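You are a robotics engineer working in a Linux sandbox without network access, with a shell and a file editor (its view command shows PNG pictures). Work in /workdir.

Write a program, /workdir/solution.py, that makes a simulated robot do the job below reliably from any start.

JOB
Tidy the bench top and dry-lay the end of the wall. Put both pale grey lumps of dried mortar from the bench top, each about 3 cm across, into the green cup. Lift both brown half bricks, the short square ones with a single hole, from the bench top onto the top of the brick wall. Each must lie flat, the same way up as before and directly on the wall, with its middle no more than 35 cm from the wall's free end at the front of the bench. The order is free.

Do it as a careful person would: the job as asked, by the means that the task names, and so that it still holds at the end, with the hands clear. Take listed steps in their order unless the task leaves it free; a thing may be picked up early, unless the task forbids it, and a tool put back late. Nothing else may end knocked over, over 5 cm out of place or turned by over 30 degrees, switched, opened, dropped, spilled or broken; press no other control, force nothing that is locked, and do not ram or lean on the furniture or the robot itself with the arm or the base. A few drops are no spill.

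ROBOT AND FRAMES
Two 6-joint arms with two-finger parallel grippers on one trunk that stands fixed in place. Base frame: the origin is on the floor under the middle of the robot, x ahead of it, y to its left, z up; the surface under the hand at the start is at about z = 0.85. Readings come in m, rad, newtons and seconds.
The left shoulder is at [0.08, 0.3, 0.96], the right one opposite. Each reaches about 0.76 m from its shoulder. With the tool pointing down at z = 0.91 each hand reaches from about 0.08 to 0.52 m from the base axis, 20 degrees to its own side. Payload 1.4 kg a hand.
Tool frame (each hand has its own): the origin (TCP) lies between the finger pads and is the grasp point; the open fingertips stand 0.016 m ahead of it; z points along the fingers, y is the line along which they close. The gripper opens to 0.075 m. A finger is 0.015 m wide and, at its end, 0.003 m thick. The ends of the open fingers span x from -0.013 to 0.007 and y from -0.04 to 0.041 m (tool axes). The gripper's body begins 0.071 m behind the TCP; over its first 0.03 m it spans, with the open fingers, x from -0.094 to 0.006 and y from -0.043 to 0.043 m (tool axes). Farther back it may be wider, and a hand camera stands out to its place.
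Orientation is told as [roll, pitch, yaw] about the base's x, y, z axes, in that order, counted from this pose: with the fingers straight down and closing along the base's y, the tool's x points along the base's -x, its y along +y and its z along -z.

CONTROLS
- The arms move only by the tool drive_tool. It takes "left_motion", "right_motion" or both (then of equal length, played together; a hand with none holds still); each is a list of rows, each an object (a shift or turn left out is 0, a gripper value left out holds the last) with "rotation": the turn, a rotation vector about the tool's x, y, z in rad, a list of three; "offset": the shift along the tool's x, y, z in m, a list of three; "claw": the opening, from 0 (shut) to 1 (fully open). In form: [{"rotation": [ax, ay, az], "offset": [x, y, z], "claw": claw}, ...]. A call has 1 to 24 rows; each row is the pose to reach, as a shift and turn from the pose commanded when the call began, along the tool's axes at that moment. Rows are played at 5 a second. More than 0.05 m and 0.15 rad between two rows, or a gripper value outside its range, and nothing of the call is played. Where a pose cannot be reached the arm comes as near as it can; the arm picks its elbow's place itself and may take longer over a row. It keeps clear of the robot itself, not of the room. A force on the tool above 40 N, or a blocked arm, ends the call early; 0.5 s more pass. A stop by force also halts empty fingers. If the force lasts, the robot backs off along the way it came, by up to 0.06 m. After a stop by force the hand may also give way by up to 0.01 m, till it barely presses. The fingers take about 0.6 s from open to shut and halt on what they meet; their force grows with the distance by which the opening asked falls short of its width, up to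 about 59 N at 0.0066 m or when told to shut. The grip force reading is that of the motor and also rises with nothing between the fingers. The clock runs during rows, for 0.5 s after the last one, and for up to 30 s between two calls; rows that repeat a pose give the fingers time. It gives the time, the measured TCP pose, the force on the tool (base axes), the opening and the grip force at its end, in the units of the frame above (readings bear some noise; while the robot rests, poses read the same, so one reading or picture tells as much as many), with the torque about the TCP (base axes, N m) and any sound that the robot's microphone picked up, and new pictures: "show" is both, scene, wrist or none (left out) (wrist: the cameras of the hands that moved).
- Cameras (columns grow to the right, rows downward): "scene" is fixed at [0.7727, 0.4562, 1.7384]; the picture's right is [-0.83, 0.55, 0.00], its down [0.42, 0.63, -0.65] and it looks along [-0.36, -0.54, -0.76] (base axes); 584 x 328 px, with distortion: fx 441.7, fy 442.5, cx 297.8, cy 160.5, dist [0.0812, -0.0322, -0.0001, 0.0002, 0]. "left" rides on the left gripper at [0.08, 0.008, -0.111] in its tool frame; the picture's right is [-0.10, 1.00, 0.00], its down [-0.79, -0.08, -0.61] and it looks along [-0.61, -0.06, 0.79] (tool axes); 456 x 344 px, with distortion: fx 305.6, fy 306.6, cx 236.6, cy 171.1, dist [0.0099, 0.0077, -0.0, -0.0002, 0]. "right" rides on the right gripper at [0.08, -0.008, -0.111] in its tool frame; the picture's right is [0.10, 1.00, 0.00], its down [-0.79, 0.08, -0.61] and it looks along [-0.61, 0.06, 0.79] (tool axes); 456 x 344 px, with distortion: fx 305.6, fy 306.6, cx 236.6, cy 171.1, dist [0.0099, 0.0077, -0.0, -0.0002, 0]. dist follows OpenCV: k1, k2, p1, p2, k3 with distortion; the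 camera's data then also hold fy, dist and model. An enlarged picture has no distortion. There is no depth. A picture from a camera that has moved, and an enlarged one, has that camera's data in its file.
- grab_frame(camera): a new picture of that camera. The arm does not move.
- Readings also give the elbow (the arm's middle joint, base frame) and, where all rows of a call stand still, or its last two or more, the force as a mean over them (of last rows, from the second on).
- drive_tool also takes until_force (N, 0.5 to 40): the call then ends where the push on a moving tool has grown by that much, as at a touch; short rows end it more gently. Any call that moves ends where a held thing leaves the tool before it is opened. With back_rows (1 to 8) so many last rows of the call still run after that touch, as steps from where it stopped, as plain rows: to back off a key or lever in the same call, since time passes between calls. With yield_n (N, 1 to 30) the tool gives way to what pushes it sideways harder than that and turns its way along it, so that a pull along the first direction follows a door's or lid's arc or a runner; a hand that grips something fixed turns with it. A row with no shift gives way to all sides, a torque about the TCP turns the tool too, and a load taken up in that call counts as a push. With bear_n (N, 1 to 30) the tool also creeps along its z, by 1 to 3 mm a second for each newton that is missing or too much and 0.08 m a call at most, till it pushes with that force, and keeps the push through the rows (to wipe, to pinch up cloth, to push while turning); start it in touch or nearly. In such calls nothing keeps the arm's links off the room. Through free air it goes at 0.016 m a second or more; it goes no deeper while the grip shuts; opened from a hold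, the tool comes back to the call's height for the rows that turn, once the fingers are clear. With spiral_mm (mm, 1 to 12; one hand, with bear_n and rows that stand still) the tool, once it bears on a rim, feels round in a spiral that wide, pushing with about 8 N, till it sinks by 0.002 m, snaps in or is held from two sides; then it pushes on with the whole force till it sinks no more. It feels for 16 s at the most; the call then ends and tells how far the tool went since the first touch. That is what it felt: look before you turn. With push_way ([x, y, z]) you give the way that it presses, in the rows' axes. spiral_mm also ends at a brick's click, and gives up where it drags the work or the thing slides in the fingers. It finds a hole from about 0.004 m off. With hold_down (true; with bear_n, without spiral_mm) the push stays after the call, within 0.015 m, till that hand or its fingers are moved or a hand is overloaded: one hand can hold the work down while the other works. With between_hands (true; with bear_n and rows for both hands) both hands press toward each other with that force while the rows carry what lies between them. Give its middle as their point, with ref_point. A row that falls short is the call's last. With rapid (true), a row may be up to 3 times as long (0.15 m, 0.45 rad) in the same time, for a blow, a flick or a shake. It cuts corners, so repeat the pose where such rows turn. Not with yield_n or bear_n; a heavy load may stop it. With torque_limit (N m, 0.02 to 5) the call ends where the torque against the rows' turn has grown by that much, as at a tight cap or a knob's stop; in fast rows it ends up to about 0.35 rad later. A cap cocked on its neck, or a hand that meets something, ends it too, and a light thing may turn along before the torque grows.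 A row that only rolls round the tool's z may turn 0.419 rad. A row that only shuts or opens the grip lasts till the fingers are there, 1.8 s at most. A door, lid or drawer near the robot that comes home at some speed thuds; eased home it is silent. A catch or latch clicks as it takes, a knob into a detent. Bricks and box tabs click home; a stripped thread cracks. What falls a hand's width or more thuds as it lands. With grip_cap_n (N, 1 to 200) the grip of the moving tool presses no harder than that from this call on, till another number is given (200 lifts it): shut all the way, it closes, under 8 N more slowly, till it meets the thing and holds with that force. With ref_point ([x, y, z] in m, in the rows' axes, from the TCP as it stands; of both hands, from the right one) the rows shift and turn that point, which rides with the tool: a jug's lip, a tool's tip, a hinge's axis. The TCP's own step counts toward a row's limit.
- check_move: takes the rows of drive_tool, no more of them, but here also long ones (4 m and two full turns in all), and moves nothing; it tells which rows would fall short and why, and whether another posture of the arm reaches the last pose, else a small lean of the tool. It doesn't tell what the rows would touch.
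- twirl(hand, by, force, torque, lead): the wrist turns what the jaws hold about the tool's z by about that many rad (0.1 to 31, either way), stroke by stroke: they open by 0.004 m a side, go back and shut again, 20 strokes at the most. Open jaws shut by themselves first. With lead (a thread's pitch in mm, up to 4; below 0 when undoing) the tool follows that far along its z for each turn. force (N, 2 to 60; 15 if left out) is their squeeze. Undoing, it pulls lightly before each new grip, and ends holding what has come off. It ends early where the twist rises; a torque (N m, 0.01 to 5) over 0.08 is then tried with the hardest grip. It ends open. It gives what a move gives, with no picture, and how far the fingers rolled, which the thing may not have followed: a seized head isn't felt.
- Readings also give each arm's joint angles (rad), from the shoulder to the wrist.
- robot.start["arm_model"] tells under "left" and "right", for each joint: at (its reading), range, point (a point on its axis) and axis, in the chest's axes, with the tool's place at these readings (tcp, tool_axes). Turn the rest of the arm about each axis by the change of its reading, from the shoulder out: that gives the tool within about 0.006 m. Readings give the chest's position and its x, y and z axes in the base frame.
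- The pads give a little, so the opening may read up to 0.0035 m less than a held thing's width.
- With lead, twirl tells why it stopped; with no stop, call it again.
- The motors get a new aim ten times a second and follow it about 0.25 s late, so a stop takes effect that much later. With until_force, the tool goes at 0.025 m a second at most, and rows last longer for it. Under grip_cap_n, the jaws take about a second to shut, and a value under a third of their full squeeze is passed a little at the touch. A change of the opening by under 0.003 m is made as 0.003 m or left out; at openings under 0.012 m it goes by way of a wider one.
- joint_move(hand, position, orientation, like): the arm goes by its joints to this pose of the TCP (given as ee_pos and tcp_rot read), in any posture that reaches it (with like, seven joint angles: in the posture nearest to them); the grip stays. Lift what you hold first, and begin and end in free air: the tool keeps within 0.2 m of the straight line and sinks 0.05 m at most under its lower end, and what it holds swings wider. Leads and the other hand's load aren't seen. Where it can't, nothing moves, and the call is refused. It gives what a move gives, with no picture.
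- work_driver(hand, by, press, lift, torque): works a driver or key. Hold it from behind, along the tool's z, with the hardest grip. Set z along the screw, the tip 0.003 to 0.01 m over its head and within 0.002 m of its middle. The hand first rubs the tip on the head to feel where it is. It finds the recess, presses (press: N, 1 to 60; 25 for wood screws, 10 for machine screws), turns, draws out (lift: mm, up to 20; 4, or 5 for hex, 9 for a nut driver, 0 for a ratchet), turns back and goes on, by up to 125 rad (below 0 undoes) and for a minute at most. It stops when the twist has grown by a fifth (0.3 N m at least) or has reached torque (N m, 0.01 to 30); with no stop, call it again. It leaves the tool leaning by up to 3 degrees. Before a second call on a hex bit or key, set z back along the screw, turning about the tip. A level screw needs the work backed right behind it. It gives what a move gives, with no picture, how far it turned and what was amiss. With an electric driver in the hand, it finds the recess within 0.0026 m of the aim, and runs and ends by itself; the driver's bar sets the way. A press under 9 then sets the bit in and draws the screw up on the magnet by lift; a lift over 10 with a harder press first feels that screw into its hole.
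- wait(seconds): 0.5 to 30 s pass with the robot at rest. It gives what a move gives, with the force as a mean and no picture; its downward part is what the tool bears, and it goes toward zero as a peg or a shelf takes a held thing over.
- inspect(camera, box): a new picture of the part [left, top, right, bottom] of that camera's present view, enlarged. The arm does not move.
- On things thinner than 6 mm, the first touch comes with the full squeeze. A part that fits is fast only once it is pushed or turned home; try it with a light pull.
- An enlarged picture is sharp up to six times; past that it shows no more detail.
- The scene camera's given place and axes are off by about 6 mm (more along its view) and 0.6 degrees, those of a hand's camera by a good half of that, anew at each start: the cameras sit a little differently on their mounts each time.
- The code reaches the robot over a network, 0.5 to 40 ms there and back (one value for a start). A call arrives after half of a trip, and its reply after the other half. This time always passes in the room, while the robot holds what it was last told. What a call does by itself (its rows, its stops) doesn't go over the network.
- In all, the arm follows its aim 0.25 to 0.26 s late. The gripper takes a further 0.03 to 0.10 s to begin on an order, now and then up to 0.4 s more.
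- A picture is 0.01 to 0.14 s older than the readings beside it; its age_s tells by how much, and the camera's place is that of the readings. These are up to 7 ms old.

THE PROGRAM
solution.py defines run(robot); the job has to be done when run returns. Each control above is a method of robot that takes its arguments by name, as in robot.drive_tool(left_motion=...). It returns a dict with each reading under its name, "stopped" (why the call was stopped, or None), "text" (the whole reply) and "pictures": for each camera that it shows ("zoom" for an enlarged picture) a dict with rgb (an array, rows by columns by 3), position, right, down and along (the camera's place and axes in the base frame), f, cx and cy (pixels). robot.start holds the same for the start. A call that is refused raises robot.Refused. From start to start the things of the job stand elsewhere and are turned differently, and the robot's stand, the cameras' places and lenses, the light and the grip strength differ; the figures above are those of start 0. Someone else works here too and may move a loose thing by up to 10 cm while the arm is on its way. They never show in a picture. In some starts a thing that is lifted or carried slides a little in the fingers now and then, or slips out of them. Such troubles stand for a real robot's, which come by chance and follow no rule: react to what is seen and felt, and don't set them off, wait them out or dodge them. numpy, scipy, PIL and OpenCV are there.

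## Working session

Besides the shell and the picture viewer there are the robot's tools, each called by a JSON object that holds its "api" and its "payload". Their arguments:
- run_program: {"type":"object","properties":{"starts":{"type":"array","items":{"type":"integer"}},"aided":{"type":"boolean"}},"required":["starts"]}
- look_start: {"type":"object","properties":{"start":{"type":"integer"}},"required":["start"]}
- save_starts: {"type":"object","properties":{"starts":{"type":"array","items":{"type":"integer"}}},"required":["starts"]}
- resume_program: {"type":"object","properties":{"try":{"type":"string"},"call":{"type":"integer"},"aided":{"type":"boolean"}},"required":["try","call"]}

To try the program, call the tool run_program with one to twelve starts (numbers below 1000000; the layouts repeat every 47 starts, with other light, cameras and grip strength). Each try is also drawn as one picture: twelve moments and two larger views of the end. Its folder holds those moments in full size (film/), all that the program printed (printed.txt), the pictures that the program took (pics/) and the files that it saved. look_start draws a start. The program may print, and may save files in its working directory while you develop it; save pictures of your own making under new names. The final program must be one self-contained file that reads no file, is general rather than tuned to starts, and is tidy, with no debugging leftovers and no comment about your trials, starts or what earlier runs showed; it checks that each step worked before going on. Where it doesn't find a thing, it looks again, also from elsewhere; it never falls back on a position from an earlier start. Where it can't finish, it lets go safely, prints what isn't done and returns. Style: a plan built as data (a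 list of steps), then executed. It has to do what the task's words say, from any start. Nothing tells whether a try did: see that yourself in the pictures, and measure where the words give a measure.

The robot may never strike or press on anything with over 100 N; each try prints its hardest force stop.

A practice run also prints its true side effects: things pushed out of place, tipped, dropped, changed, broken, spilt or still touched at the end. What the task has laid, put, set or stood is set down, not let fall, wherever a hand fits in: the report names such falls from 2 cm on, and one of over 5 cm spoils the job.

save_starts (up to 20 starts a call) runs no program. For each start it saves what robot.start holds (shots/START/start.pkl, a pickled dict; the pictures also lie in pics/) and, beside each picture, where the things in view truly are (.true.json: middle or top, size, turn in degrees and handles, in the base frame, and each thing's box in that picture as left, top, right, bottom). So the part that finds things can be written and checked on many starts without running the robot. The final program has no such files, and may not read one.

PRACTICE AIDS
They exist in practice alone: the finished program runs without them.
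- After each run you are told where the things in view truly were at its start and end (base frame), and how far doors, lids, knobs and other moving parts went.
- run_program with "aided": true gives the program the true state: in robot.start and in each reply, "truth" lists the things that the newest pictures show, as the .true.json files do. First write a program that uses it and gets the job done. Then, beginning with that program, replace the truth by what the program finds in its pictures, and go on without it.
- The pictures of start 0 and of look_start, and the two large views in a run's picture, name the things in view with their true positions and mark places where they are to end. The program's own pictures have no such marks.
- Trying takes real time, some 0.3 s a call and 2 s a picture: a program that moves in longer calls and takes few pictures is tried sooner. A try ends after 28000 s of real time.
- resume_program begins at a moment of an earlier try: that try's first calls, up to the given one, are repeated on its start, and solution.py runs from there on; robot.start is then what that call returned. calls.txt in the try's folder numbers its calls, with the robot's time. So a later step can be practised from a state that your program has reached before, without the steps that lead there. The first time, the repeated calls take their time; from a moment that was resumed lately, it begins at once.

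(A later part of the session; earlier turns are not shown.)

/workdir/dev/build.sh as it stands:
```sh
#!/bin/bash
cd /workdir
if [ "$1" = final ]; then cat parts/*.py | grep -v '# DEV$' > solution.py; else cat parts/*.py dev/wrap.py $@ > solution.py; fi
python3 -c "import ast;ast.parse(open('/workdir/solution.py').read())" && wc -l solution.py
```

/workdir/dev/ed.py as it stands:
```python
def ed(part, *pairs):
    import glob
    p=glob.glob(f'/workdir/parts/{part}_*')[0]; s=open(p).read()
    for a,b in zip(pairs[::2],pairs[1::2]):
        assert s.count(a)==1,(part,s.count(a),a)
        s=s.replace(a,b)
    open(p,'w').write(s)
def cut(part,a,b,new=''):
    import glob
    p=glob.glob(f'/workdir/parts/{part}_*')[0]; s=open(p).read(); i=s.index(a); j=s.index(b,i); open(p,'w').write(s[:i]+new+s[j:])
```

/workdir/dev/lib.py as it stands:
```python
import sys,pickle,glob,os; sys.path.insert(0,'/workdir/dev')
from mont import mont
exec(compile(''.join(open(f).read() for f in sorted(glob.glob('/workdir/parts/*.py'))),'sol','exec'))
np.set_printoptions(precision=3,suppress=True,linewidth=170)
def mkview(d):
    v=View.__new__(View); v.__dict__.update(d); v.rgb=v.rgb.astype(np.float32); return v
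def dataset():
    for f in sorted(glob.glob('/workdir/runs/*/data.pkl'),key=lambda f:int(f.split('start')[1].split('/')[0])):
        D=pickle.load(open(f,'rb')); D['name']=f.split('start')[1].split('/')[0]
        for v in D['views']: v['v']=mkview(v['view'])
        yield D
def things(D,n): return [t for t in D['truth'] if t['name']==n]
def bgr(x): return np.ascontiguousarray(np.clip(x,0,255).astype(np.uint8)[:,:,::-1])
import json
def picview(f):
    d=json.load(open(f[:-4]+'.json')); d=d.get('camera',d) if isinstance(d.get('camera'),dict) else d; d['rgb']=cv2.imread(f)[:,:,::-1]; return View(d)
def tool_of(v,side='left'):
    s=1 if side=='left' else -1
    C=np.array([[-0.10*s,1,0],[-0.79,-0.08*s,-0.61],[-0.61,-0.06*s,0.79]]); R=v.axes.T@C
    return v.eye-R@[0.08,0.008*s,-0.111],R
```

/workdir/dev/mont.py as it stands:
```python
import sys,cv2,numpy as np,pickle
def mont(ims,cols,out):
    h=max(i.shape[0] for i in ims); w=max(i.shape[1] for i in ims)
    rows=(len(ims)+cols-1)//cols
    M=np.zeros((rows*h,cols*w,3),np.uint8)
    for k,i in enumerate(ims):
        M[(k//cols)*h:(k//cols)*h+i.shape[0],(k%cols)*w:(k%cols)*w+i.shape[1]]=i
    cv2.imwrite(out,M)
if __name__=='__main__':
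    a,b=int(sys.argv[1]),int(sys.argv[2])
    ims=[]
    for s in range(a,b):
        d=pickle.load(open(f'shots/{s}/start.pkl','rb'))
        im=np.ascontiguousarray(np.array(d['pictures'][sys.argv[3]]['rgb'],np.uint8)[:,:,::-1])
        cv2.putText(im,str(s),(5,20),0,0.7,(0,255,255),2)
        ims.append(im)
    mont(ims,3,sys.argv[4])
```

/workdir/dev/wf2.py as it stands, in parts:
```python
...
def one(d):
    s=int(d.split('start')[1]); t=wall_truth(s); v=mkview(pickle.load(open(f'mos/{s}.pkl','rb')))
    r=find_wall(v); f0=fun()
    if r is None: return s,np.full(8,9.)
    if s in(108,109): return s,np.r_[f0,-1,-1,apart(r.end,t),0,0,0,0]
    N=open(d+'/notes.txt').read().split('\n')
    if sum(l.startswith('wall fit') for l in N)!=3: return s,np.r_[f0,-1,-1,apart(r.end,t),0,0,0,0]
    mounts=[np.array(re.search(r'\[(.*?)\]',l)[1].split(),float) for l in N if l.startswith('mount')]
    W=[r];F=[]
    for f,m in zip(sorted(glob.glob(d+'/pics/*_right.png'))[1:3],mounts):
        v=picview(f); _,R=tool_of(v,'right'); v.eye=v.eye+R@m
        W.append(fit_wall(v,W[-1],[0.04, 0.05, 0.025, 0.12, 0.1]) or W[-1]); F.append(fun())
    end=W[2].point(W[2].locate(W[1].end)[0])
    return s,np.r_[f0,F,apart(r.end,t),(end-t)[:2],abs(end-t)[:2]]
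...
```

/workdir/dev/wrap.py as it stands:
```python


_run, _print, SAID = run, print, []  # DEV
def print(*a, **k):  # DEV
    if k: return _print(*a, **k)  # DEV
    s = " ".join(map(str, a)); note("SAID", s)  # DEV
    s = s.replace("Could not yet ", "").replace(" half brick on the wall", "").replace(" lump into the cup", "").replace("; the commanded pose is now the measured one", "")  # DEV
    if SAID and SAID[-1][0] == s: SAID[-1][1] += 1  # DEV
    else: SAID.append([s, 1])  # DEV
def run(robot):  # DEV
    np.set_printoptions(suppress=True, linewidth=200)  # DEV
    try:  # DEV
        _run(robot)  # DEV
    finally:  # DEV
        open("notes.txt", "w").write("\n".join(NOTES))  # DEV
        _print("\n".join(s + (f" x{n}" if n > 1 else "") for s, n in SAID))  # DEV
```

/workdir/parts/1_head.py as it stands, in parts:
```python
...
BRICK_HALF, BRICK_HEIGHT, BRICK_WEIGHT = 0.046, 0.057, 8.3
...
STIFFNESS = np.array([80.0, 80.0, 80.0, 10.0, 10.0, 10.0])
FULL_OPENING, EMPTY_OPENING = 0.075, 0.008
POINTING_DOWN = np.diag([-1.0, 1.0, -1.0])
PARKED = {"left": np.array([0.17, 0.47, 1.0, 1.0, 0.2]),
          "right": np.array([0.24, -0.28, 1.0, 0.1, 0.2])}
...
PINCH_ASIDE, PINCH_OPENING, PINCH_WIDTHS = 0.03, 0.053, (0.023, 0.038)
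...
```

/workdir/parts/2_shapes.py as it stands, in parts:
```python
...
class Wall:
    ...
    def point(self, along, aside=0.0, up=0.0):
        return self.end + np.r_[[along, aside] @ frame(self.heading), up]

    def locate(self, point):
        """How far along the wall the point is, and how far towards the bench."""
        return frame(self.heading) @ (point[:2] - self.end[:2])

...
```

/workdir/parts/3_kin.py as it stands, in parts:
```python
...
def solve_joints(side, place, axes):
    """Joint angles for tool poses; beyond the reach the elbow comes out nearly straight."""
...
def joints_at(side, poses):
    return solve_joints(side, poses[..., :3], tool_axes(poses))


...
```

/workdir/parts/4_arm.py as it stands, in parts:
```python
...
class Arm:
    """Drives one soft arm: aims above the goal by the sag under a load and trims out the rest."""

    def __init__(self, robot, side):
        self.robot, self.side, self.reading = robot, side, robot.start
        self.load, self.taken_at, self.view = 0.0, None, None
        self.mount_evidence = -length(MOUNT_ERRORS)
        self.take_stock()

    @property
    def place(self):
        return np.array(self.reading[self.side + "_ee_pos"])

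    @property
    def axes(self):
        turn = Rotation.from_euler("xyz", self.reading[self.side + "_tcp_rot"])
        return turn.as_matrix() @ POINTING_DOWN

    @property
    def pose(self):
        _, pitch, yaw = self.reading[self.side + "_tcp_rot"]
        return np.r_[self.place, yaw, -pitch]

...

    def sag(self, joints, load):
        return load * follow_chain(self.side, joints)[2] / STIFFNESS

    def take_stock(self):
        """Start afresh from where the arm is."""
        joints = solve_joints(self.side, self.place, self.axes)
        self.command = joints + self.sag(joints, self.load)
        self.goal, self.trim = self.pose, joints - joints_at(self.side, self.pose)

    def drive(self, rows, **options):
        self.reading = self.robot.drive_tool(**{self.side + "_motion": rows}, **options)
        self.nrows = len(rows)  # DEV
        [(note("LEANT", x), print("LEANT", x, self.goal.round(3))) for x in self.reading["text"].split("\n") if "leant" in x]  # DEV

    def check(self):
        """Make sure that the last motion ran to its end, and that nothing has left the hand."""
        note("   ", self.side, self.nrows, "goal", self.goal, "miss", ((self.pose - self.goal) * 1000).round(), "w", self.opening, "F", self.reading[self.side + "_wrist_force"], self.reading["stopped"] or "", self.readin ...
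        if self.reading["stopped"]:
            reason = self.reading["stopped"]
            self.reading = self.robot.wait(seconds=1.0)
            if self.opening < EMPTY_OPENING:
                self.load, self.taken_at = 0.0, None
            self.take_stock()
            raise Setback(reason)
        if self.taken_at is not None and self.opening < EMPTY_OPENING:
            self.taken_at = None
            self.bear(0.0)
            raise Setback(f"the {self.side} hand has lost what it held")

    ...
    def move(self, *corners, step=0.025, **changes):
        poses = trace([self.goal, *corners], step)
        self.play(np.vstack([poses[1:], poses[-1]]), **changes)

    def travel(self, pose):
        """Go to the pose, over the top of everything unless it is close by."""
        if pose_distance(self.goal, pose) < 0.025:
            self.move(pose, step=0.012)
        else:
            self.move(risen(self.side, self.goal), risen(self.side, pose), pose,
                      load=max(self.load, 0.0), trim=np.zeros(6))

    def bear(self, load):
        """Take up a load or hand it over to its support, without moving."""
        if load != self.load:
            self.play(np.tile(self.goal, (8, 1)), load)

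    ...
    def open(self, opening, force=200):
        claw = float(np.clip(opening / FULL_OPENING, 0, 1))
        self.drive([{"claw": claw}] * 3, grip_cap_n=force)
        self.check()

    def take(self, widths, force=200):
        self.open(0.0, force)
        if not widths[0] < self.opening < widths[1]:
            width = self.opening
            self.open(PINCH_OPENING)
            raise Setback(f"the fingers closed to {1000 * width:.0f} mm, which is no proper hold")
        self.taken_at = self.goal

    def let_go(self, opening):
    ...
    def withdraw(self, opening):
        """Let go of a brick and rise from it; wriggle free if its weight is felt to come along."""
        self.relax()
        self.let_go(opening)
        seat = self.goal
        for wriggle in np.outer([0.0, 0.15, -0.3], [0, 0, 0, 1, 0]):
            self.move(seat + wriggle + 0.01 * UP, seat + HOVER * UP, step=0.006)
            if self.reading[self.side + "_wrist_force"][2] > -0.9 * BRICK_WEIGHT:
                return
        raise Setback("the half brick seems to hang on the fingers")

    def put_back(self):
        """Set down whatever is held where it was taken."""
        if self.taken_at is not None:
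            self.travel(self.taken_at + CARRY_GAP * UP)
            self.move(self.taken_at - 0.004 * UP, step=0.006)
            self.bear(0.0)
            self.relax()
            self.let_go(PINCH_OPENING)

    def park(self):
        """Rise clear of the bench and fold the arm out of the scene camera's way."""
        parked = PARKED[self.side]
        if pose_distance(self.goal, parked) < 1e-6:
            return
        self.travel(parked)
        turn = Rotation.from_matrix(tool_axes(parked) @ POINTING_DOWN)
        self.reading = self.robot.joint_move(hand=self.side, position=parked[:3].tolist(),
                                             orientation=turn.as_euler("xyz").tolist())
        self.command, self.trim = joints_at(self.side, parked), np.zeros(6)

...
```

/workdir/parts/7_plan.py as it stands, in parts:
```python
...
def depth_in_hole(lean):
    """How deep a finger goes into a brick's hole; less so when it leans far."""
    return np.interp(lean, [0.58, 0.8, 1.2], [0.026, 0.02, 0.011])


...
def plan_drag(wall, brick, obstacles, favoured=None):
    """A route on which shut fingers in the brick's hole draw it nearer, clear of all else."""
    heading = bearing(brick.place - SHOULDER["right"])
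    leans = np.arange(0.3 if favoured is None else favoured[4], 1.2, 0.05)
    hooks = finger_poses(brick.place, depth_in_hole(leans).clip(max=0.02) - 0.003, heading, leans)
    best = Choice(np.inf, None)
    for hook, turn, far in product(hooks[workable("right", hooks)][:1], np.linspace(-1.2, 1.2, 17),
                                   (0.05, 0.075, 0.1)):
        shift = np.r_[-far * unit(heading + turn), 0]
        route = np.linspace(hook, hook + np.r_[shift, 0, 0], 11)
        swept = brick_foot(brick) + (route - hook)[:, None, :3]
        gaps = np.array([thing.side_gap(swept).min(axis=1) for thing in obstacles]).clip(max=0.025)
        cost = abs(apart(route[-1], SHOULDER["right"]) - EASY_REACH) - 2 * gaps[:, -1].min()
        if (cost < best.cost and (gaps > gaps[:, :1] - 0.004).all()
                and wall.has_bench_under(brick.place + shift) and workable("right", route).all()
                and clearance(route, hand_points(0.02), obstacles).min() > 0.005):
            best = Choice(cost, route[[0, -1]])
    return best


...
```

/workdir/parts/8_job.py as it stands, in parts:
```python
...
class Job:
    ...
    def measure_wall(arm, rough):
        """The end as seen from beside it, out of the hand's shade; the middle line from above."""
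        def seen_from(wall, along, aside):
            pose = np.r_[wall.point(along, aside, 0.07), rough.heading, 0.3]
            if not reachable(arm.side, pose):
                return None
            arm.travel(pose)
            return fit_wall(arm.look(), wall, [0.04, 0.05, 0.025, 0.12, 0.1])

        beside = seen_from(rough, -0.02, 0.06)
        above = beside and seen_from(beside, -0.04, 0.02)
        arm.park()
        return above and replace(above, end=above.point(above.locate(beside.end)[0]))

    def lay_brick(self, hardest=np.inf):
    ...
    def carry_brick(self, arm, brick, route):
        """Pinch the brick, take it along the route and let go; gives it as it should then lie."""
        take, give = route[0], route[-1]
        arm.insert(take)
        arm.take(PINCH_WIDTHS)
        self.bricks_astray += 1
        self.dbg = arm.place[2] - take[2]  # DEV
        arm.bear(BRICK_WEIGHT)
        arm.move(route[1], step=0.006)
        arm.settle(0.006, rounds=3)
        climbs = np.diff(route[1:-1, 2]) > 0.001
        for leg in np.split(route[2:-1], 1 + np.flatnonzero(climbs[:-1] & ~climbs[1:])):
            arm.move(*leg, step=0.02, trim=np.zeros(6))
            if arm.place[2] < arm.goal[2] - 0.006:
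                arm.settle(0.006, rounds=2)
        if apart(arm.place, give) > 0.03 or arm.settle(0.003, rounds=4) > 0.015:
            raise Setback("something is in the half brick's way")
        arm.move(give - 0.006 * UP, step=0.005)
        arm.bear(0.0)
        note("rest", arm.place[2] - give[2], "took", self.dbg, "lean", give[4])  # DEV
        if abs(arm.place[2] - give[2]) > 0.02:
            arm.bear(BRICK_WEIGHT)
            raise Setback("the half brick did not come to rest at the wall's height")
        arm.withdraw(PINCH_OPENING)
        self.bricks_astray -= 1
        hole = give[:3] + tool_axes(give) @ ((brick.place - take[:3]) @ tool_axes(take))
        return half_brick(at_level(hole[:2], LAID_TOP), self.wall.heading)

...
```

```bash
cd /workdir && cat > dev/exp_sync.py <<'E'
def _run(robot):
    arm = Arm(robot, "right")
    print("start", arm.pose.round(4), arm.reading["stopped"], arm.opening)
    if not arm.reading["stopped"]:
        up = np.array([0, 0, 0.02]) @ arm.axes
        arm.drive([{"offset": (up * k).tolist()} for k in (0.5, 1, 1.5, 2)], until_force=0.5)
        print("stop", arm.pose.round(4), arm.reading["stopped"])
    arm.reading = robot.wait(seconds=1.0); print("wait", arm.pose.round(4), arm.reading["right_wrist_force"])
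    ax = arm.axes
    arm.drive([{"claw": 0.7}] * 3); print("open", arm.pose.round(4))
    up = np.array([0, 0, 0.05]) @ ax
    arm.drive([{"offset": (up * k).tolist()} for k in (0.25, 0.5, 0.75, 1, 1)]); print("up.05", arm.pose.round(4))
E
dev/build.sh dev/exp_sync.py; grep -n "" runs/033_start115/calls.txt | sed -n 60,110p | cut -d: -f2 | tr '\n' ';'; grep -n "w 0.0[23]" runs/033_start122/notes.txt | head -5 | cut -c1-120
```

```text
1451 solution.py
60 82.2 s drive_tool;61 83.0 s joint_move;62 83.0 s inspect;63 83.0 s inspect;64 83.1 s inspect;65 83.1 s inspect;66 85.2 s drive_tool;67 89.1 s drive_tool;68 89.1 s grab_frame;69 91.7 s drive_tool;70 92.7 s drive_tool;71 92.7 s grab_frame;72 98.0 s drive_tool;73 98.8 s joint_move;74 98.8 s inspect;75 98.9 s inspect;76 98.9 s inspect;77 98.9 s inspect;78 101.2 s drive_tool;79 105.4 s drive_tool;80 105.4 s grab_frame;81 109.9 s drive_tool;82 110.7 s joint_move;83 110.7 s inspect;84 110.7 s inspect;85 110.8 s inspect;86 110.8 s inspect;87 112.7 s drive_tool;88 117.1 s drive_tool;89 117.1 s grab_frame;90 119.8 s drive_tool;91 120.8 s drive_tool;92 120.8 s grab_frame;93 122.2 s drive_tool;94 123.1 s drive_tool;95 123.2 s grab_frame;96 124.9 s drive_tool;97 125.9 s drive_tool;98 126.8 s drive_tool;99 129.2 s drive_tool;100 130.1 s drive_tool;101 131.1 s drive_tool;102 132.0 s drive_tool;103 132.9 s drive_tool;104 134.5 s drive_tool;105 135.4 s drive_tool;106 136.4 s drive_tool;107 138.7 s drive_tool;108 139.7 s drive_tool;109 140.6 s drive_tool;110 141.5 s drive_tool;46:    right 3 goal [ 0.432  -0.1649  0.8967  0.1396  0.4   ] miss [ 0.  1.  0. -4.  8.] w 0.0303 F [-2.5, -1.3, 1.5]  
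47:    right 8 goal [ 0.432  -0.1649  0.8967  0.1396  0.4   ] miss [ 1.  1.  2. -7. 12.] w 0.0303 F [-0.2, -0.2, -5.0]  
48:    right 11 goal [ 0.432  -0.1649  0.951   0.1396  0.4   ] miss [ -2.   3. -14.  -9. -23.] w 0.0299 F [1.3, -0.6, -1
49:    right 2 goal [ 0.432  -0.1649  0.951   0.1396  0.4   ] miss [-1.  2.  1. -7. -2.] w 0.0299 F [1.0, -0.4, -10.0]  
50:    right 4 goal [ 0.4383 -0.1774  0.9721  0.1305  0.4   ] miss [ -0.   5.  -1. -13.   3.] w 0.0299 F [-1.0, 0.2, -8.
```

{"api": "resume_program", "payload": {"try": "033_start115", "call": 189}}

```text
start 115: the program ran to its end; ended at 268 s after 3 calls; force stops 0; side effects: none; picture: runs/034_start115/film.png
truly, at the start (base frame, m): mortar dropping middle [0.383, 0.043, 0.86], turned -65.0 degrees; mixing cup middle [0.474, 0.247, 0.893], turned -74.0 degrees; mortar dropping middle [0.432, 0.095, 0.858], turned 148.0 degrees; half brick middle [0.526, -0.195, 0.878], turned -56.0 degrees; brick wall top top [0.5, -0.391, 0.894], turned -90.0 degrees; half brick middle [0.513, -0.046, 0.878], turned 99.0 degrees; mortared block middle [0.665, 0.301, 0.887], turned -88.0 degrees; concrete block middle [0.665, 0.046, 0.878], turned -87.0 degrees; face brick middle [0.665, 0.556, 0.878], turned -94.0 degrees
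truly, at the end (base frame, m): mortar dropping middle [0.383, 0.043, 0.86], turned -65.0 degrees; mixing cup middle [0.474, 0.247, 0.893], turned -74.0 degrees; mortar dropping middle [0.432, 0.095, 0.858], turned 148.0 degrees; half brick middle [0.514, -0.401, 0.922], turned -91.0 degrees; half brick middle [0.564, 0.052, 0.878], turned 95.0 degrees; concrete block middle [0.665, 0.046, 0.878], turned -87.0 degrees; mortared block middle [0.665, 0.301, 0.887], turned -88.0 degrees; brick trowel middle [0.876, 0.082, 0.883], turned -22.0 degrees
start [ 0.5522  0.1037  0.9283 -0.002   0.928 ] stopped in row 8 (right hand): the arm was blocked 0.0298
wait [0.5518 0.1036 0.9284 0.     0.928 ] [7.9, 8.7, 1.6]
open [0.5514 0.1016 0.9282 0.003  0.927 ]
up.05 [ 0.5524  0.1025  0.9966 -0.04    0.956 ]
```

```bash
cd /workdir && n=$(head -49 runs/033_start122/notes.txt | grep -c " goal "); grep drive_tool runs/033_start122/calls.txt | sed -n ${n}p
```

```text
43 54.2 s drive_tool
```

{"api": "resume_program", "payload": {"try": "033_start122", "call": 43}}

```text
start 122: the program ran to its end; ended at 59 s after 4 calls; force stops 0; side effects: none; picture: runs/035_start122/film.png
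truly, at the start (base frame, m): mortar dropping middle [0.416, -0.064, 0.86], turned -120.0 degrees; mixing cup middle [0.554, 0.268, 0.893], turned -176.0 degrees; mortar dropping middle [0.507, 0.171, 0.858], turned -178.0 degrees; half brick middle [0.497, -0.187, 0.878], turned -166.0 degrees; brick wall top top [0.55, -0.391, 0.894], turned -90.0 degrees; half brick middle [0.511, -0.059, 0.878], turned 81.0 degrees; mortared block middle [0.715, 0.304, 0.887], turned -88.0 degrees; concrete block middle [0.715, 0.049, 0.878], turned -87.0 degrees; face brick middle [0.715, 0.559, 0.878], turned -94.0 degrees
truly, at the end (base frame, m): mortar dropping middle [0.416, -0.064, 0.86], turned -120.0 degrees; mixing cup middle [0.554, 0.268, 0.893], turned -176.0 degrees; mortar dropping middle [0.507, 0.171, 0.858], turned -178.0 degrees; half brick middle [0.421, -0.194, 0.878], turned -160.0 degrees; brick wall top top [0.55, -0.391, 0.894], turned -90.0 degrees; half brick middle [0.511, -0.059, 0.878], turned 81.0 degrees; concrete block middle [0.715, 0.049, 0.878], turned -87.0 degrees
start [ 0.4307 -0.163   0.9517  0.133   0.398 ] None 0.0299
stop [ 0.4171 -0.1633  0.9345  0.131   0.317 ] stopped in row 1 (right hand): the force on the tool changed by as much as was asked; the commanded pose now lies on the row's line, as far along as the tool got
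wait [ 0.4171 -0.1633  0.9344  0.131   0.317 ] [0.2, 0.2, -6.6]
open [ 0.4244 -0.1637  0.9396  0.133   0.349 ]
up.05 [ 0.4264 -0.1635  0.996   0.131   0.384 ]
```

```bash
cd /workdir/dev && cp -r ../parts parts_033 && python3 - <<'E'
from ed import *
ed(7,'[0.026, 0.02, 0.011]','[0.022, 0.019, 0.011]',
 'depth_in_hole(leans).clip(max=0.02) - 0.003','depth_in_hole(leans).clip(max=0.0165) - 0.003')
ed(1,'FULL_OPENING, EMPTY_OPENING = 0.075, 0.008\n','FULL_OPENING, EMPTY_OPENING = 0.075, 0.008\nNO_TRIM = np.zeros(6)\n')
ed(4,'''        self.load, self.taken_at, self.view = 0.0, None, None
''','''        self.weight, self.taken_at, self.view = 0.0, None, None
''',
'''    def sag(self, joints, load):''','''    @property
    def felt_load(self):
        return -self.reading[self.side + "_wrist_force"][2]

    def sag(self, joints, load):''',
'''        """Start afresh from where the arm is."""
        joints = solve_joints(self.side, self.place, self.axes)
''','''        """Start afresh from where the arm is, and from how much it bears of what it holds."""
        joints = solve_joints(self.side, self.place, self.axes)
        self.load = np.clip(self.felt_load, 0.0, self.weight)
''',
'''                self.load, self.taken_at = 0.0, None
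''','''                self.weight, self.taken_at = 0.0, None
''',
'''            self.taken_at = None
            self.bear(0.0)
''','''            self.weight, self.taken_at = 0.0, None
            self.bear(0.0)
''',
'load=max(self.load, 0.0), trim=np.zeros(6))','load=self.weight, trim=NO_TRIM)',
'''    def bear(self, load):''','''    def bear(self, load, trim=None):''',
'''np.tile(self.goal, (8, 1)), load)''','''np.tile(self.goal, (8, 1)), load, trim)''',
'''    def take(self, widths, force=200):''','''    def take(self, widths, force=200, weight=0.0):''',
'''        self.taken_at = self.goal
''','''        self.weight, self.taken_at = weight, self.goal
''',
'''        self.taken_at = None
        self.open(opening)''','''        self.weight, self.taken_at = 0.0, None
        self.open(opening)''',
'''self.reading[self.side + "_wrist_force"][2] > -0.9 * BRICK_WEIGHT''','''self.felt_load < 0.9 * BRICK_WEIGHT''',
'''        if self.taken_at is not None:
            self.travel(''','''        if self.taken_at is not None:
            self.bear(self.weight)
            self.travel(''',
'joints_at(self.side, parked), np.zeros(6)','joints_at(self.side, parked), NO_TRIM')
ed(8,'arm.take(PINCH_WIDTHS)','arm.take(PINCH_WIDTHS, weight=BRICK_WEIGHT)',
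'''        arm.bear(BRICK_WEIGHT)
        arm.move(route[1]''','''        arm.bear(BRICK_WEIGHT, NO_TRIM)
        arm.move(route[1]''',
'step=0.02, trim=np.zeros(6))','step=0.02, trim=NO_TRIM)',
'''        return above and replace(above, end=above.point(above.locate(beside.end)[0]))
''','''        if above is None:
            return None
        ends = [above.locate(wall.end)[0] for wall in (rough, beside, above)]
        return replace(above, end=above.point(np.median(ends)))
''',
'"""The end as seen from beside it, out of the hand\'s shade; the middle line from above."""','"""The middle line as seen from above, and the end as the median of three sightings."""')
E
cd /workdir; dev/build.sh; cd dev; sed -i 's/    end=W\[2\].point(W\[2\].locate(W\[1\].end)\[0\])/    E=[W[2].locate(w.end)[0] for w in W]; end=W[2].point(np.median(E) if len(sys.argv)>2 else E[1])/; s/if s in(108,109)/if 0/; s/(.025.,.026.,.027.,.030.,.031.)/("025","026","027","030","031","032","033")/' wf2.py; python3 wf2.py 0.1; python3 wf2.py 0.1 m
```

```text
1449 solution.pymultiprocessing.pool.RemoteTraceback: 
"""
Traceback (most recent call last):
  File "/workdir/dev/wf2.py", line 8, in one
    s=int(d.split('start')[1]); t=wall_truth(s); v=mkview(pickle.load(open(f'mos/{s}.pkl','rb')))
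                                                                      ~~~~^^^^^^^^^^^^^^^^^^^^^
FileNotFoundError: [Errno 2] No such file or directory: 'mos/115.pkl'
"""

The above exception was the direct cause of the following exception:

Traceback (most recent call last):
  File "/workdir/dev/wf2.py", line 23, in <module>
    R=Pool(4).map(one,list(D.values())); A=np.array([r[1] for r in R])
FileNotFoundError: [Errno 2] No such file or directory: 'mos/115.pkl'
multiprocessing.pool.RemoteTraceback: 
"""
Traceback (most recent call last):
  File "/workdir/dev/wf2.py", line 8, in one
    s=int(d.split('start')[1]); t=wall_truth(s); v=mkview(pickle.load(open(f'mos/{s}.pkl','rb')))
                                                                      ~~~~^^^^^^^^^^^^^^^^^^^^^
FileNotFoundError: [Errno 2] No such file or directory: 'mos/115.pkl'
"""

The above exception was the direct cause of the following exception:

Traceback (most recent call last):
  File "/workdir/dev/wf2.py", line 23, in <module>
    R=Pool(4).map(one,list(D.values())); A=np.array([r[1] for r in R])
FileNotFoundError: [Errno 2] No such file or directory: 'mos/115.pkl'
```

```bash
cd /workdir/dev && cat mos.py lib.py
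```

```text
from lib import *
class Fake:
    def __init__(s,d):
        def pic(f):
            x=json.load(open(f[:-4]+'.json')); x=x.get('camera',x) if isinstance(x.get('camera'),dict) else x; x['rgb']=cv2.imread(f)[:,:,::-1]; return x
        s.pic=pic; s.start={'pictures':{'scene':pic(d+'/pics/000_scene.png')}}; s.z=iter(sorted(glob.glob(d+'/pics/*zoom*.png')))
    def inspect(s,**k): return {'pictures':{'zoom':s.pic(next(s.z))}}
def wall_truth(s):
    if s%47==21: return np.array([.31,-.391,.894])
    for f in glob.glob(f'/workdir/shots/{s%47}/pics/*.true.json'):
        for t in json.load(open(f))['things']:
            if t['name']=='brick wall top': return np.array(t['top'])-[.19,0,0]
if __name__=='__main__':
    os.makedirs('/workdir/dev/mos',exist_ok=True)
    for d in sorted(glob.glob('/workdir/runs/0*_*')):
        s=int(d.split('start')[1]); f=f'/workdir/dev/mos/{s}.pkl'
        if int(d.split('/')[-1][:3])<18 or os.path.exists(f) or not os.path.exists(d+'/notes.txt') or 'gauge' not in open(d+'/notes.txt').read(50): continue
        try: v=scene_mosaic(Fake(d))
        except Exception as e: print(d,repr(e)); continue
        x=dict(v.__dict__); x['rgb']=v.rgb.clip(0,255).astype(np.uint8); pickle.dump(x,open(f,'wb'))
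    print(len(os.listdir('/workdir/dev/mos')))
import sys,pickle,glob,os; sys.path.insert(0,'/workdir/dev')
from mont import mont
exec(compile(''.join(open(f).read() for f in sorted(glob.glob('/workdir/parts/*.py'))),'sol','exec'))
np.set_printoptions(precision=3,suppress=True,linewidth=170)
def mkview(d):
    v=View.__new__(View); v.__dict__.update(d); v.rgb=v.rgb.astype(np.float32); return v
def dataset():
    for f in sorted(glob.glob('/workdir/runs/*/data.pkl'),key=lambda f:int(f.split('start')[1].split('/')[0])):
        D=pickle.load(open(f,'rb')); D['name']=f.split('start')[1].split('/')[0]
        for v in D['views']: v['v']=mkview(v['view'])
        yield D
def things(D,n): return [t for t in D['truth'] if t['name']==n]
def bgr(x): return np.ascontiguousarray(np.clip(x,0,255).astype(np.uint8)[:,:,::-1])
import json
def picview(f):
    d=json.load(open(f[:-4]+'.json')); d=d.get('camera',d) if isinstance(d.get('camera'),dict) else d; d['rgb']=cv2.imread(f)[:,:,::-1]; return View(d)
def tool_of(v,side='left'):
    s=1 if side=='left' else -1
    C=np.array([[-0.10*s,1,0],[-0.79,-0.08*s,-0.61],[-0.61,-0.06*s,0.79]]); R=v.axes.T@C
    return v.eye-R@[0.08,0.008*s,-0.111],R
```

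```bash
cd /workdir/dev && python3 mos.py; python3 wf2.py 0.1; python3 wf2.py 0.1 m
```

```text
92
63
[[-0.941 -1.    -1.     0.003 -0.033 -0.018  0.     0.   ]
 [-0.921 -1.    -1.     0.005 -0.007 -0.013  0.     0.   ]
 [-0.895 -0.703 -0.83   0.016  0.     0.001  0.004  0.003]
 [-0.844 -0.621 -0.741  0.028  0.011  0.006  0.015  0.013]
 [-0.796 -0.525 -0.682  0.06   0.032  0.009  0.033  0.018]]
[113, 70, 60, 94, 115, 60, 120, 115]
63
[[-0.941 -1.    -1.     0.003 -0.016 -0.018  0.     0.   ]
 [-0.921 -1.    -1.     0.005 -0.006 -0.013  0.     0.   ]
 [-0.895 -0.703 -0.83   0.016  0.     0.001  0.004  0.003]
 [-0.844 -0.621 -0.741  0.028  0.01   0.006  0.013  0.013]
 [-0.796 -0.525 -0.682  0.06   0.023  0.009  0.023  0.018]]
[113, 70, 60, 94, 19, 60, 19, 115]
```

{"api": "run_program", "payload": {"starts": [115,120,121,144,145,146,147,148,149,150,151,152]}}

```text
start 115: the program ran to its end; ended at 477 s after 318 calls; force stops 0; side effects: none; picture: runs/036_start115/film.png
truly, at the start (base frame, m): mortar dropping middle [0.383, 0.043, 0.86], turned -65.0 degrees; mixing cup middle [0.474, 0.247, 0.893], turned -74.0 degrees; mortar dropping middle [0.432, 0.095, 0.858], turned 148.0 degrees; half brick middle [0.526, -0.195, 0.878], turned -56.0 degrees; brick wall top top [0.5, -0.391, 0.894], turned -90.0 degrees; half brick middle [0.513, -0.046, 0.878], turned 99.0 degrees; mortared block middle [0.665, 0.301, 0.887], turned -88.0 degrees; concrete block middle [0.665, 0.046, 0.878], turned -87.0 degrees; face brick middle [0.665, 0.556, 0.878], turned -94.0 degrees
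truly, at the end (base frame, m): mortar dropping middle [0.499, 0.256, 0.864], turned -103.0 degrees; mixing cup middle [0.474, 0.247, 0.893], turned -74.0 degrees; mortar dropping middle [0.465, 0.251, 0.862], turned 159.0 degrees; half brick middle [0.498, -0.399, 0.922], turned -90.0 degrees; half brick middle [0.381, -0.395, 0.922], turned 90.0 degrees
lay the other: it is no longer where it was mapped
lay the other: the hand's camera does not show the half brick x2
lay the other: it is no longer where it was mapped
The job is done.

start 120: the program ran to its end; ended at 478 s after 334 calls; force stops 0; side effects: none; picture: runs/036_start120/film.png
truly, at the start (base frame, m): mortar dropping middle [0.471, 0.005, 0.86], turned -87.0 degrees; mixing cup middle [0.509, 0.228, 0.893], turned 177.0 degrees; mortar dropping middle [0.581, 0.128, 0.858], turned 118.0 degrees; half brick middle [0.593, -0.149, 0.878], turned 73.0 degrees; brick wall top top [0.65, -0.391, 0.894], turned -90.0 degrees; half brick middle [0.613, 0.022, 0.878], turned 175.0 degrees; mortared block middle [0.733, 0.335, 0.887], turned -88.0 degrees
truly, at the end (base frame, m): mortar dropping middle [0.505, 0.224, 0.864], turned -39.0 degrees; mixing cup middle [0.507, 0.227, 0.893], turned 175.0 degrees; half brick middle [0.635, -0.385, 0.922], turned 93.0 degrees; brick wall top top [0.65, -0.391, 0.894], turned -90.0 degrees; half brick middle [0.515, -0.386, 0.922], turned -178.0 degrees
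put the other: the fingers closed to 19 mm, which is no proper hold
put the other: stopped in row 6 (left hand): the held thing left the tool
The job is done.

start 121: the program ran to its end; ended at 290 s after 207 calls; force stops 0; side effects: none; picture: runs/036_start121/film.png
truly, at the start (base frame, m): mortar dropping middle [0.389, -0.1, 0.86], turned 13.0 degrees; mixing cup middle [0.393, 0.137, 0.893], turned 69.0 degrees; mortar dropping middle [0.491, 0.069, 0.858], turned 158.0 degrees; half brick middle [0.517, -0.214, 0.878], turned -133.0 degrees; brick wall top top [0.5, -0.391, 0.894], turned -90.0 degrees; half brick middle [0.506, -0.049, 0.878], turned 5.0 degrees; face brick middle [0.665, 0.545, 0.878], turned -94.0 degrees; concrete block middle [0.665, 0.035, 0.878], turned -87.0 degrees
truly, at the end (base frame, m): mortar dropping middle [0.4, 0.139, 0.864], turned -18.0 degrees; mixing cup middle [0.395, 0.137, 0.893], turned 66.0 degrees; mortar dropping middle [0.387, 0.109, 0.861], turned -170.0 degrees; half brick middle [0.478, -0.393, 0.922], turned -177.0 degrees; half brick middle [0.358, -0.39, 0.922], turned 4.0 degrees
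lay one: stopped in row 10 (right hand): the held thing left the tool
The job is done.

start 144: the program ran to its end; ended at 407 s after 290 calls; force stops 0; side effects: none; picture: runs/036_start144/film.png
truly, at the start (base frame, m): mortar dropping middle [0.425, -0.087, 0.86], turned 79.0 degrees; mixing cup middle [0.526, 0.287, 0.893], turned 16.0 degrees; mortar dropping middle [0.494, 0.191, 0.858], turned -79.0 degrees; half brick middle [0.539, -0.148, 0.878], turned 137.0 degrees; brick wall top top [0.6, -0.441, 0.894], turned -90.0 degrees; half brick middle [0.549, 0.013, 0.878], turned 92.0 degrees; mortared block middle [0.671, 0.285, 0.887], turned -88.0 degrees; concrete block middle [0.671, 0.03, 0.878], turned -87.0 degrees
truly, at the end (base frame, m): mortar dropping middle [0.518, 0.297, 0.864], turned 138.0 degrees; mixing cup middle [0.523, 0.297, 0.893], turned 16.0 degrees; mortar dropping middle [0.538, 0.319, 0.862], turned -70.0 degrees; half brick middle [0.592, -0.441, 0.922], turned 91.0 degrees; half brick middle [0.471, -0.439, 0.922], turned 91.0 degrees
lay one: it is no longer where it was mapped
lay one: stopped in row 13 (right hand): the held thing left the tool
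The job is done.

start 145: the program ran to its end; ended at 283 s after 203 calls; force stops 0; side effects: none; picture: runs/036_start145/film.png
truly, at the start (base frame, m): mortar dropping middle [0.409, 0.042, 0.86], turned 170.0 degrees; mixing cup middle [0.434, 0.283, 0.893], turned 98.0 degrees; half brick middle [0.591, -0.261, 0.878], turned 177.0 degrees; brick wall top top [0.55, -0.441, 0.894], turned -90.0 degrees; half brick middle [0.417, -0.124, 0.878], turned -32.0 degrees; mortared block middle [0.61, 0.285, 0.887], turned -88.0 degrees; face brick middle [0.61, 0.54, 0.878], turned -94.0 degrees; concrete block middle [0.61, 0.03, 0.878], turned -87.0 degrees; jointing iron middle [0.72, 0.607, 0.864], turned 88.0 degrees; brick trowel middle [0.821, 0.066, 0.883], turned -22.0 degrees
truly, at the end (base frame, m): mortar dropping middle [0.435, 0.281, 0.864], turned 173.0 degrees; mixing cup middle [0.435, 0.283, 0.893], turned 99.0 degrees; mortar dropping middle [0.443, 0.308, 0.862], turned -46.0 degrees; half brick middle [0.541, -0.44, 0.922], turned -179.0 degrees; brick wall top top [0.55, -0.441, 0.894], turned -90.0 degrees; half brick middle [0.427, -0.44, 0.922], turned -89.0 degrees
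The job is done.

start 146: the program ran to its end; ended at 323 s after 224 calls; force stops 0; side effects: none; picture: runs/036_start146/film.png
truly, at the start (base frame, m): mortar dropping middle [0.521, 0.206, 0.86], turned 92.0 degrees; mixing cup middle [0.569, 0.318, 0.893], turned 160.0 degrees; mortar dropping middle [0.529, 0.012, 0.858], turned 124.0 degrees; half brick middle [0.525, -0.189, 0.878], turned -31.0 degrees; brick wall top top [0.55, -0.391, 0.894], turned -90.0 degrees; half brick middle [0.654, -0.03, 0.878], turned -90.0 degrees; mortared block middle [0.769, 0.335, 0.887], turned -88.0 degrees; concrete block middle [0.769, 0.08, 0.878], turned -87.0 degrees
truly, at the end (base frame, m): mortar dropping middle [0.563, 0.337, 0.863], turned 31.0 degrees; mixing cup middle [0.57, 0.318, 0.893], turned 159.0 degrees; mortar dropping middle [0.58, 0.315, 0.862], turned 174.0 degrees; half brick middle [0.536, -0.388, 0.922], turned -93.0 degrees; half brick middle [0.416, -0.386, 0.922], turned -92.0 degrees
truly, parts that move: emergency stop slides from 0 (shut) to 8 (open) mm: 0 at the start, 0 to 0 on the way, 0 at the end; agitator switch turns from -40 (shut) to 40 (open) degrees: -40 at the start, -40 to -40 on the way, -40 at the end
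The job is done.

start 147: the program ran to its end; ended at 425 s after 282 calls; force stops 0; side effects: mortar dropping on the floor; picture: runs/036_start147/film.png
truly, at the start (base frame, m): mortar dropping middle [0.388, 0.053, 0.86], turned -36.0 degrees; mixing cup middle [0.437, 0.265, 0.893], turned 113.0 degrees; mortar dropping middle [0.439, 0.074, 0.858], turned -111.0 degrees; half brick middle [0.604, -0.245, 0.878], turned 131.0 degrees; brick wall top top [0.55, -0.441, 0.894], turned -90.0 degrees; half brick middle [0.411, -0.086, 0.878], turned 52.0 degrees; mortared block middle [0.608, 0.285, 0.887], turned -88.0 degrees; face brick middle [0.608, 0.54, 0.878], turned -94.0 degrees; concrete block middle [0.608, 0.03, 0.878], turned -87.0 degrees; brick trowel middle [0.819, 0.066, 0.883], turned -22.0 degrees
truly, at the end (base frame, m): mortar dropping middle [0.434, 0.267, 0.864], turned -35.0 degrees; mixing cup middle [0.437, 0.265, 0.893], turned 113.0 degrees; half brick middle [0.418, -0.437, 0.922], turned 87.0 degrees; half brick middle [0.539, -0.437, 0.922], turned -3.0 degrees
lay the other: stopped in row 7 (right hand): the held thing left the tool x2
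put the other: stopped in row 1 (left hand): the held thing left the tool
put the other: no view shows any lumps that could be tried x2
Not done: put the other

start 148: the program ran to its end; ended at 265 s after 189 calls; force stops 0; side effects: none; picture: runs/036_start148/film.png
truly, at the start (base frame, m): mortar dropping middle [0.537, 0.117, 0.86], turned 122.0 degrees; mixing cup middle [0.533, 0.293, 0.893], turned -12.0 degrees; mortar dropping middle [0.651, 0.146, 0.858], turned -70.0 degrees; half brick middle [0.611, -0.158, 0.878], turned 13.0 degrees; brick wall top top [0.65, -0.391, 0.894], turned -90.0 degrees; half brick middle [0.538, 0.015, 0.878], turned 34.0 degrees; mortared block middle [0.734, 0.335, 0.887], turned -88.0 degrees; concrete block middle [0.734, 0.08, 0.878], turned -87.0 degrees; face brick middle [0.734, 0.59, 0.878], turned -94.0 degrees
truly, at the end (base frame, m): mortar dropping middle [0.533, 0.293, 0.864], turned 172.0 degrees; mixing cup middle [0.533, 0.293, 0.893], turned -12.0 degrees; mortar dropping middle [0.508, 0.311, 0.865], turned -153.0 degrees; half brick middle [0.637, -0.384, 0.922], turned 0.0 degrees; half brick middle [0.513, -0.388, 0.922], turned 0.0 degrees
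The job is done.

start 149: the program ran to its end; ended at 361 s after 255 calls; force stops 0; side effects: none; picture: runs/036_start149/film.png
truly, at the start (base frame, m): mortar dropping middle [0.54, -0.04, 0.86], turned -80.0 degrees; mixing cup middle [0.588, 0.268, 0.893], turned 70.0 degrees; mortar dropping middle [0.636, 0.073, 0.858], turned -178.0 degrees; half brick middle [0.556, -0.212, 0.878], turned 116.0 degrees; brick wall top top [0.65, -0.391, 0.894], turned -90.0 degrees; half brick middle [0.708, -0.101, 0.878], turned 149.0 degrees; mortared block middle [0.743, 0.335, 0.887], turned -88.0 degrees; concrete block middle [0.743, 0.08, 0.878], turned -87.0 degrees
truly, at the end (base frame, m): mortar dropping middle [0.598, 0.268, 0.864], turned -39.0 degrees; mixing cup middle [0.588, 0.268, 0.893], turned 70.0 degrees; mortar dropping middle [0.599, 0.264, 0.879], turned -168.0 degrees; half brick middle [0.645, -0.391, 0.922], turned 90.0 degrees; half brick middle [0.524, -0.388, 0.922], turned 91.0 degrees
The job is done.

start 150: the program ran to its end; ended at 296 s after 223 calls; force stops 0; side effects: none; picture: runs/036_start150/film.png
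truly, at the start (base frame, m): mortar dropping middle [0.601, 0.109, 0.86], turned -80.0 degrees; mixing cup middle [0.577, 0.256, 0.893], turned -171.0 degrees; mortar dropping middle [0.485, 0.141, 0.858], turned 162.0 degrees; half brick middle [0.506, -0.18, 0.878], turned 162.0 degrees; brick wall top top [0.65, -0.391, 0.894], turned -90.0 degrees; half brick middle [0.553, -0.015, 0.878], turned -45.0 degrees; mortared block middle [0.734, 0.335, 0.887], turned -88.0 degrees; concrete block middle [0.734, 0.08, 0.878], turned -87.0 degrees; face brick middle [0.734, 0.59, 0.878], turned -94.0 degrees
truly, at the end (base frame, m): mortar dropping middle [0.553, 0.265, 0.861], turned -142.0 degrees; mixing cup middle [0.577, 0.256, 0.893], turned -171.0 degrees; mortar dropping middle [0.59, 0.258, 0.862], turned 173.0 degrees; half brick middle [0.644, -0.395, 0.922], turned -180.0 degrees; half brick middle [0.519, -0.39, 0.922], turned -89.0 degrees
lay the other: the hand's camera does not show the half brick
The job is done.

start 151: the program ran to its end; ended at 277 s after 198 calls; force stops 0; side effects: none; picture: runs/036_start151/film.png
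truly, at the start (base frame, m): mortar dropping middle [0.412, -0.026, 0.86], turned 149.0 degrees; mixing cup middle [0.424, 0.192, 0.893], turned 2.0 degrees; mortar dropping middle [0.46, -0.032, 0.858], turned -91.0 degrees; half brick middle [0.433, -0.297, 0.878], turned 5.0 degrees; brick wall top top [0.5, -0.491, 0.894], turned -90.0 degrees; half brick middle [0.44, -0.14, 0.878], turned 4.0 degrees; mortared block middle [0.665, 0.197, 0.887], turned -88.0 degrees; face brick middle [0.665, 0.452, 0.878], turned -94.0 degrees; concrete block middle [0.665, -0.058, 0.878], turned -87.0 degrees
truly, at the end (base frame, m): mortar dropping middle [0.426, 0.192, 0.864], turned 157.0 degrees; mixing cup middle [0.425, 0.192, 0.893], turned 0.0 degrees; mortar dropping middle [0.403, 0.209, 0.861], turned 114.0 degrees; half brick middle [0.486, -0.486, 0.922], turned -1.0 degrees; half brick middle [0.368, -0.488, 0.922], turned -1.0 degrees
The job is done.

start 152: the program ran to its end; ended at 281 s after 199 calls; force stops 0; side effects: none; picture: runs/036_start152/film.png
truly, at the start (base frame, m): mortar dropping middle [0.386, 0.073, 0.86], turned -103.0 degrees; mixing cup middle [0.443, 0.272, 0.893], turned 52.0 degrees; mortar dropping middle [0.418, 0.133, 0.858], turned 128.0 degrees; half brick middle [0.566, -0.274, 0.878], turned -159.0 degrees; brick wall top top [0.55, -0.441, 0.894], turned -90.0 degrees; half brick middle [0.496, 0.006, 0.878], turned 170.0 degrees; mortared block middle [0.614, 0.285, 0.887], turned -88.0 degrees; face brick middle [0.614, 0.54, 0.878], turned -94.0 degrees; jointing iron middle [0.724, 0.607, 0.864], turned 88.0 degrees; concrete block middle [0.614, 0.03, 0.878], turned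 -87.0 degrees
truly, at the end (base frame, m): mortar dropping middle [0.439, 0.271, 0.864], turned -36.0 degrees; mixing cup middle [0.443, 0.272, 0.893], turned 52.0 degrees; mortar dropping middle [0.464, 0.274, 0.867], turned 172.0 degrees; half brick middle [0.527, -0.431, 0.922], turned -179.0 degrees; brick wall top top [0.55, -0.441, 0.894], turned -90.0 degrees; half brick middle [0.407, -0.431, 0.922], turned 91.0 degrees
The job is done.
```

```bash
cd /workdir && grep -n "=====" runs/036_start147/notes.txt | head -12; awk '/===== put the other/{c++} c==1' runs/036_start147/notes.txt | cut -c1-190; cat dev/lst.py
```

```text
1:===== gauge the wall's end
14:===== lay one half brick on the wall
52:===== lay the other half brick on the wall
83:===== lay the other half brick on the wall
114:===== lay the other half brick on the wall
155:===== put one lump into the cup
213:===== put the other lump into the cup
255:===== put the other lump into the cup
297:===== put the other lump into the cup
===== put the other lump into the cup
survey {'bricks': [], 'lumps': [[0.439, 0.073, 0.859]], 'cups': [[0.434, 0.264, 0.935]], 'blocks': [[0.608, 0.056, 0.907], [0.611, 0.001, 0.907], [0.599, 0.258, 0.925], [0.598, 0.313, 0.925]
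cup room 0.0021 0.018 -0.0
cup room -0.0025 0.008 -0.003
    left 3 goal [0.17 0.47 1.   1.   0.2 ] miss [-1.  0. -0.  2.  2.] w 0.0619 F [0.4, -1.8, -1.1]  
    left 22 goal [ 0.3786  0.1089  1.     -0.5404  0.1   ] miss [1. 1. 1. 7. 9.] w 0.0619 F [-3.7, 1.9, -2.0]  
look []
mount [-0.0009  0.0004  0.0041] 1.6798
spotted [0.4446 0.0696 0.859 ] -1.8099 mapped [0.4386 0.0729 0.859 ]
    left 13 goal [ 0.4387  0.0796  0.9121 -1.0398  0.3   ] miss [ -0.  -0.  -3.   3. -14.] w 0.0619 F [4.8, -3.6, 1.0]  
look []
mount [-0.0009  0.0004  0.0041] 2.0642
spotted [0.4388 0.0689 0.859 ] -1.6655 mapped [0.4386 0.0729 0.859 ]
    left 2 goal [ 0.439   0.0686  0.9121 -1.0478  0.3   ] miss [-2.  4. -1.  4. -5.] w 0.0619 F [-2.3, 2.2, -0.8]  
    left 2 goal [ 0.439   0.0686  0.9121 -1.0478  0.3   ] miss [ 2. -2.  4. -5.  9.] w 0.0619 F [-4.4, 2.9, -1.3]  
    left 2 goal [ 0.439   0.0686  0.9121 -1.0478  0.3   ] miss [ 1. -1.  2. -3.  5.] w 0.0619 F [-3.1, 2.2, 0.2]  
look []
mount [-0.0009  0.0004  0.0041] 2.4563
spotted [0.4364 0.0677 0.859 ] -1.6969 mapped [0.4386 0.0729 0.859 ]
    left 7 goal [ 0.4366  0.0674  0.8791 -1.053   0.3   ] miss [ 3. -1.  4.  2.  5.] w 0.0619 F [0.7, 1.0, 1.5]  
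    left 2 goal [ 0.4366  0.0674  0.8736 -1.053   0.3   ] miss [ 3. -1.  4.  2.  5.] w 0.0619 F [-0.3, 0.8, 1.7]  
    left 2 goal [ 0.4366  0.0674  0.8681 -1.053   0.3   ] miss [ 3. -1.  4.  2.  5.] w 0.0619 F [0.7, 0.7, 2.3]  
    left 2 goal [ 0.4366  0.0674  0.8626 -1.053   0.3   ] miss [ 4. -1.  7.  2.  9.] w 0.0619 F [3.2, -1.1, 5.0]  
    left 2 goal [ 0.4366  0.0674  0.8571 -1.053   0.3   ] miss [ 4. -1. 12.  2.  9.] w 0.0619 F [2.6, -0.8, 7.6]  
    left 8 goal [ 0.4404  0.0659  0.8694 -1.051   0.309 ] miss [-0.  0.  1.  0.  0.] w 0.0619 F [0.7, -0.5, 0.2]  
close 0.003 [0.4355 0.0699 0.862 ] [-4.5918  3.4259  0.    ]
    left 7 goal [ 0.4356  0.0696  0.9151 -1.053   0.3   ] miss [ -1.  -0. -11.   7. -22.] w 0.0619 F [-3.6, 2.1, -3.7]  
look []
mount [-0.0006  0.      0.0043] 2.8606
    left 7 goal [ 0.432   0.0708  0.8821 -1.053   0.3   ] miss [  2.  -1.  -4.   4. -10.] w 0.0619 F [3.1, -0.9, 0.8]  
    left 2 goal [ 0.432   0.0708  0.8766 -1.053   0.3   ] miss [ 2. -2. -2.  4. -7.] w 0.0619 F [3.1, -0.7, 0.2]  
    left 2 goal [ 0.432   0.0708  0.8711 -1.053   0.3   ] miss [ 3. -2.  0.  4. -3.] w 0.0619 F [2.5, -0.6, 1.1]  
    left 2 goal [ 0.432   0.0708  0.8656 -1.053   0.3   ] miss [ 3. -2.  4.  2.  2.] w 0.0619 F [0.3, 0.1, 3.7]  
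    left 2 goal [ 0.432   0.0708  0.8601 -1.053   0.3   ] miss [ 3. -3.  9.  2.  2.] w 0.0619 F [4.8, -1.6, 6.8]  
    left 2 goal [ 0.432   0.0708  0.8546 -1.053   0.3   ] miss [ 3. -3. 14.  2.  2.] w 0.0619 F [4.9, -1.6, 8.4]  
    left 8 goal [ 0.4352  0.0682  0.8691 -1.051   0.302 ] miss [-0.  1.  1.  0.  5.] w 0.0619 F [-2.6, 1.8, 0.4]  
close 0.0028 [0.4353 0.0697 0.8618] [0.4928 0.3838 0.    ]
    left 3 goal [ 0.4352  0.0682  0.8691 -1.051   0.302 ] miss [-2.  1.  1.  5. -4.] w 0.018 F [-0.9, 1.5, -0.6] stopped in row 1 (left hand): the held thing left the tool; the commanded pos
SAID Could not yet put the other lump into the cup: stopped in row 1 (left hand): the held thing left the tool; the commanded pose is now the measured one
!!!!! stopped in row 1 (left hand): the held thing left the tool; the commanded pose is now the measured one
    left 24 goal [0.2437 0.3578 1.     0.4271 0.2274] miss [ 2.  0. -0.  1.  7.] w 0.018 F [2.3, 0.0, 1.7]  
    left 9 goal [0.17 0.47 1.   1.   0.2 ] miss [-4. -2. -2.  3. -3.] w 0.018 F [0.1, -2.6, -3.2]  
import re,glob,sys
import numpy as np
pat=re.compile(r'\s+(left|right) (\d+) goal \[(.*?)\] miss \[(.*?)\] w (\S+) F \[(.*?)\](.*)')
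out=[]
for f in sorted(sum([glob.glob(f'/workdir/runs/{r}_*/notes.txt') for r in sys.argv[1:]],[])):
    for blk in open(f).read().split('=====')[1:]:
        if '\nclose' not in blk: continue
        pre,post=blk.rsplit('\nclose',1); rows=[pat.match(l) for l in post.split('\n')]; rows=[m for m in rows if m]
        g0=rows[0][3]; k=next(i for i,m in enumerate(rows) if m[3]!=g0)
        ws=[round(float(m[5])*1000,1) for m in rows[:k+2]]
        z=[int(float(m[4].split()[2])) for m in rows[:k]]
        out.append((ws[k-1] if ws[k-1]<45 else ws[k-2],f.split('/')[-2],ws,z,g0.split()[-1],re.findall('!!!!! (.{0,40})',post)))
print(len(out), np.histogram([o[0] for o in out],[0,10,16,17,18,19,20,21,22,23,24,26,28,30,32,35,40,80]))
for o in sorted(out):
    if o[0]<20.5 or o[5] or len(o[2])>4 or abs(o[2][-1]-o[0])>.5: print(*o)
```

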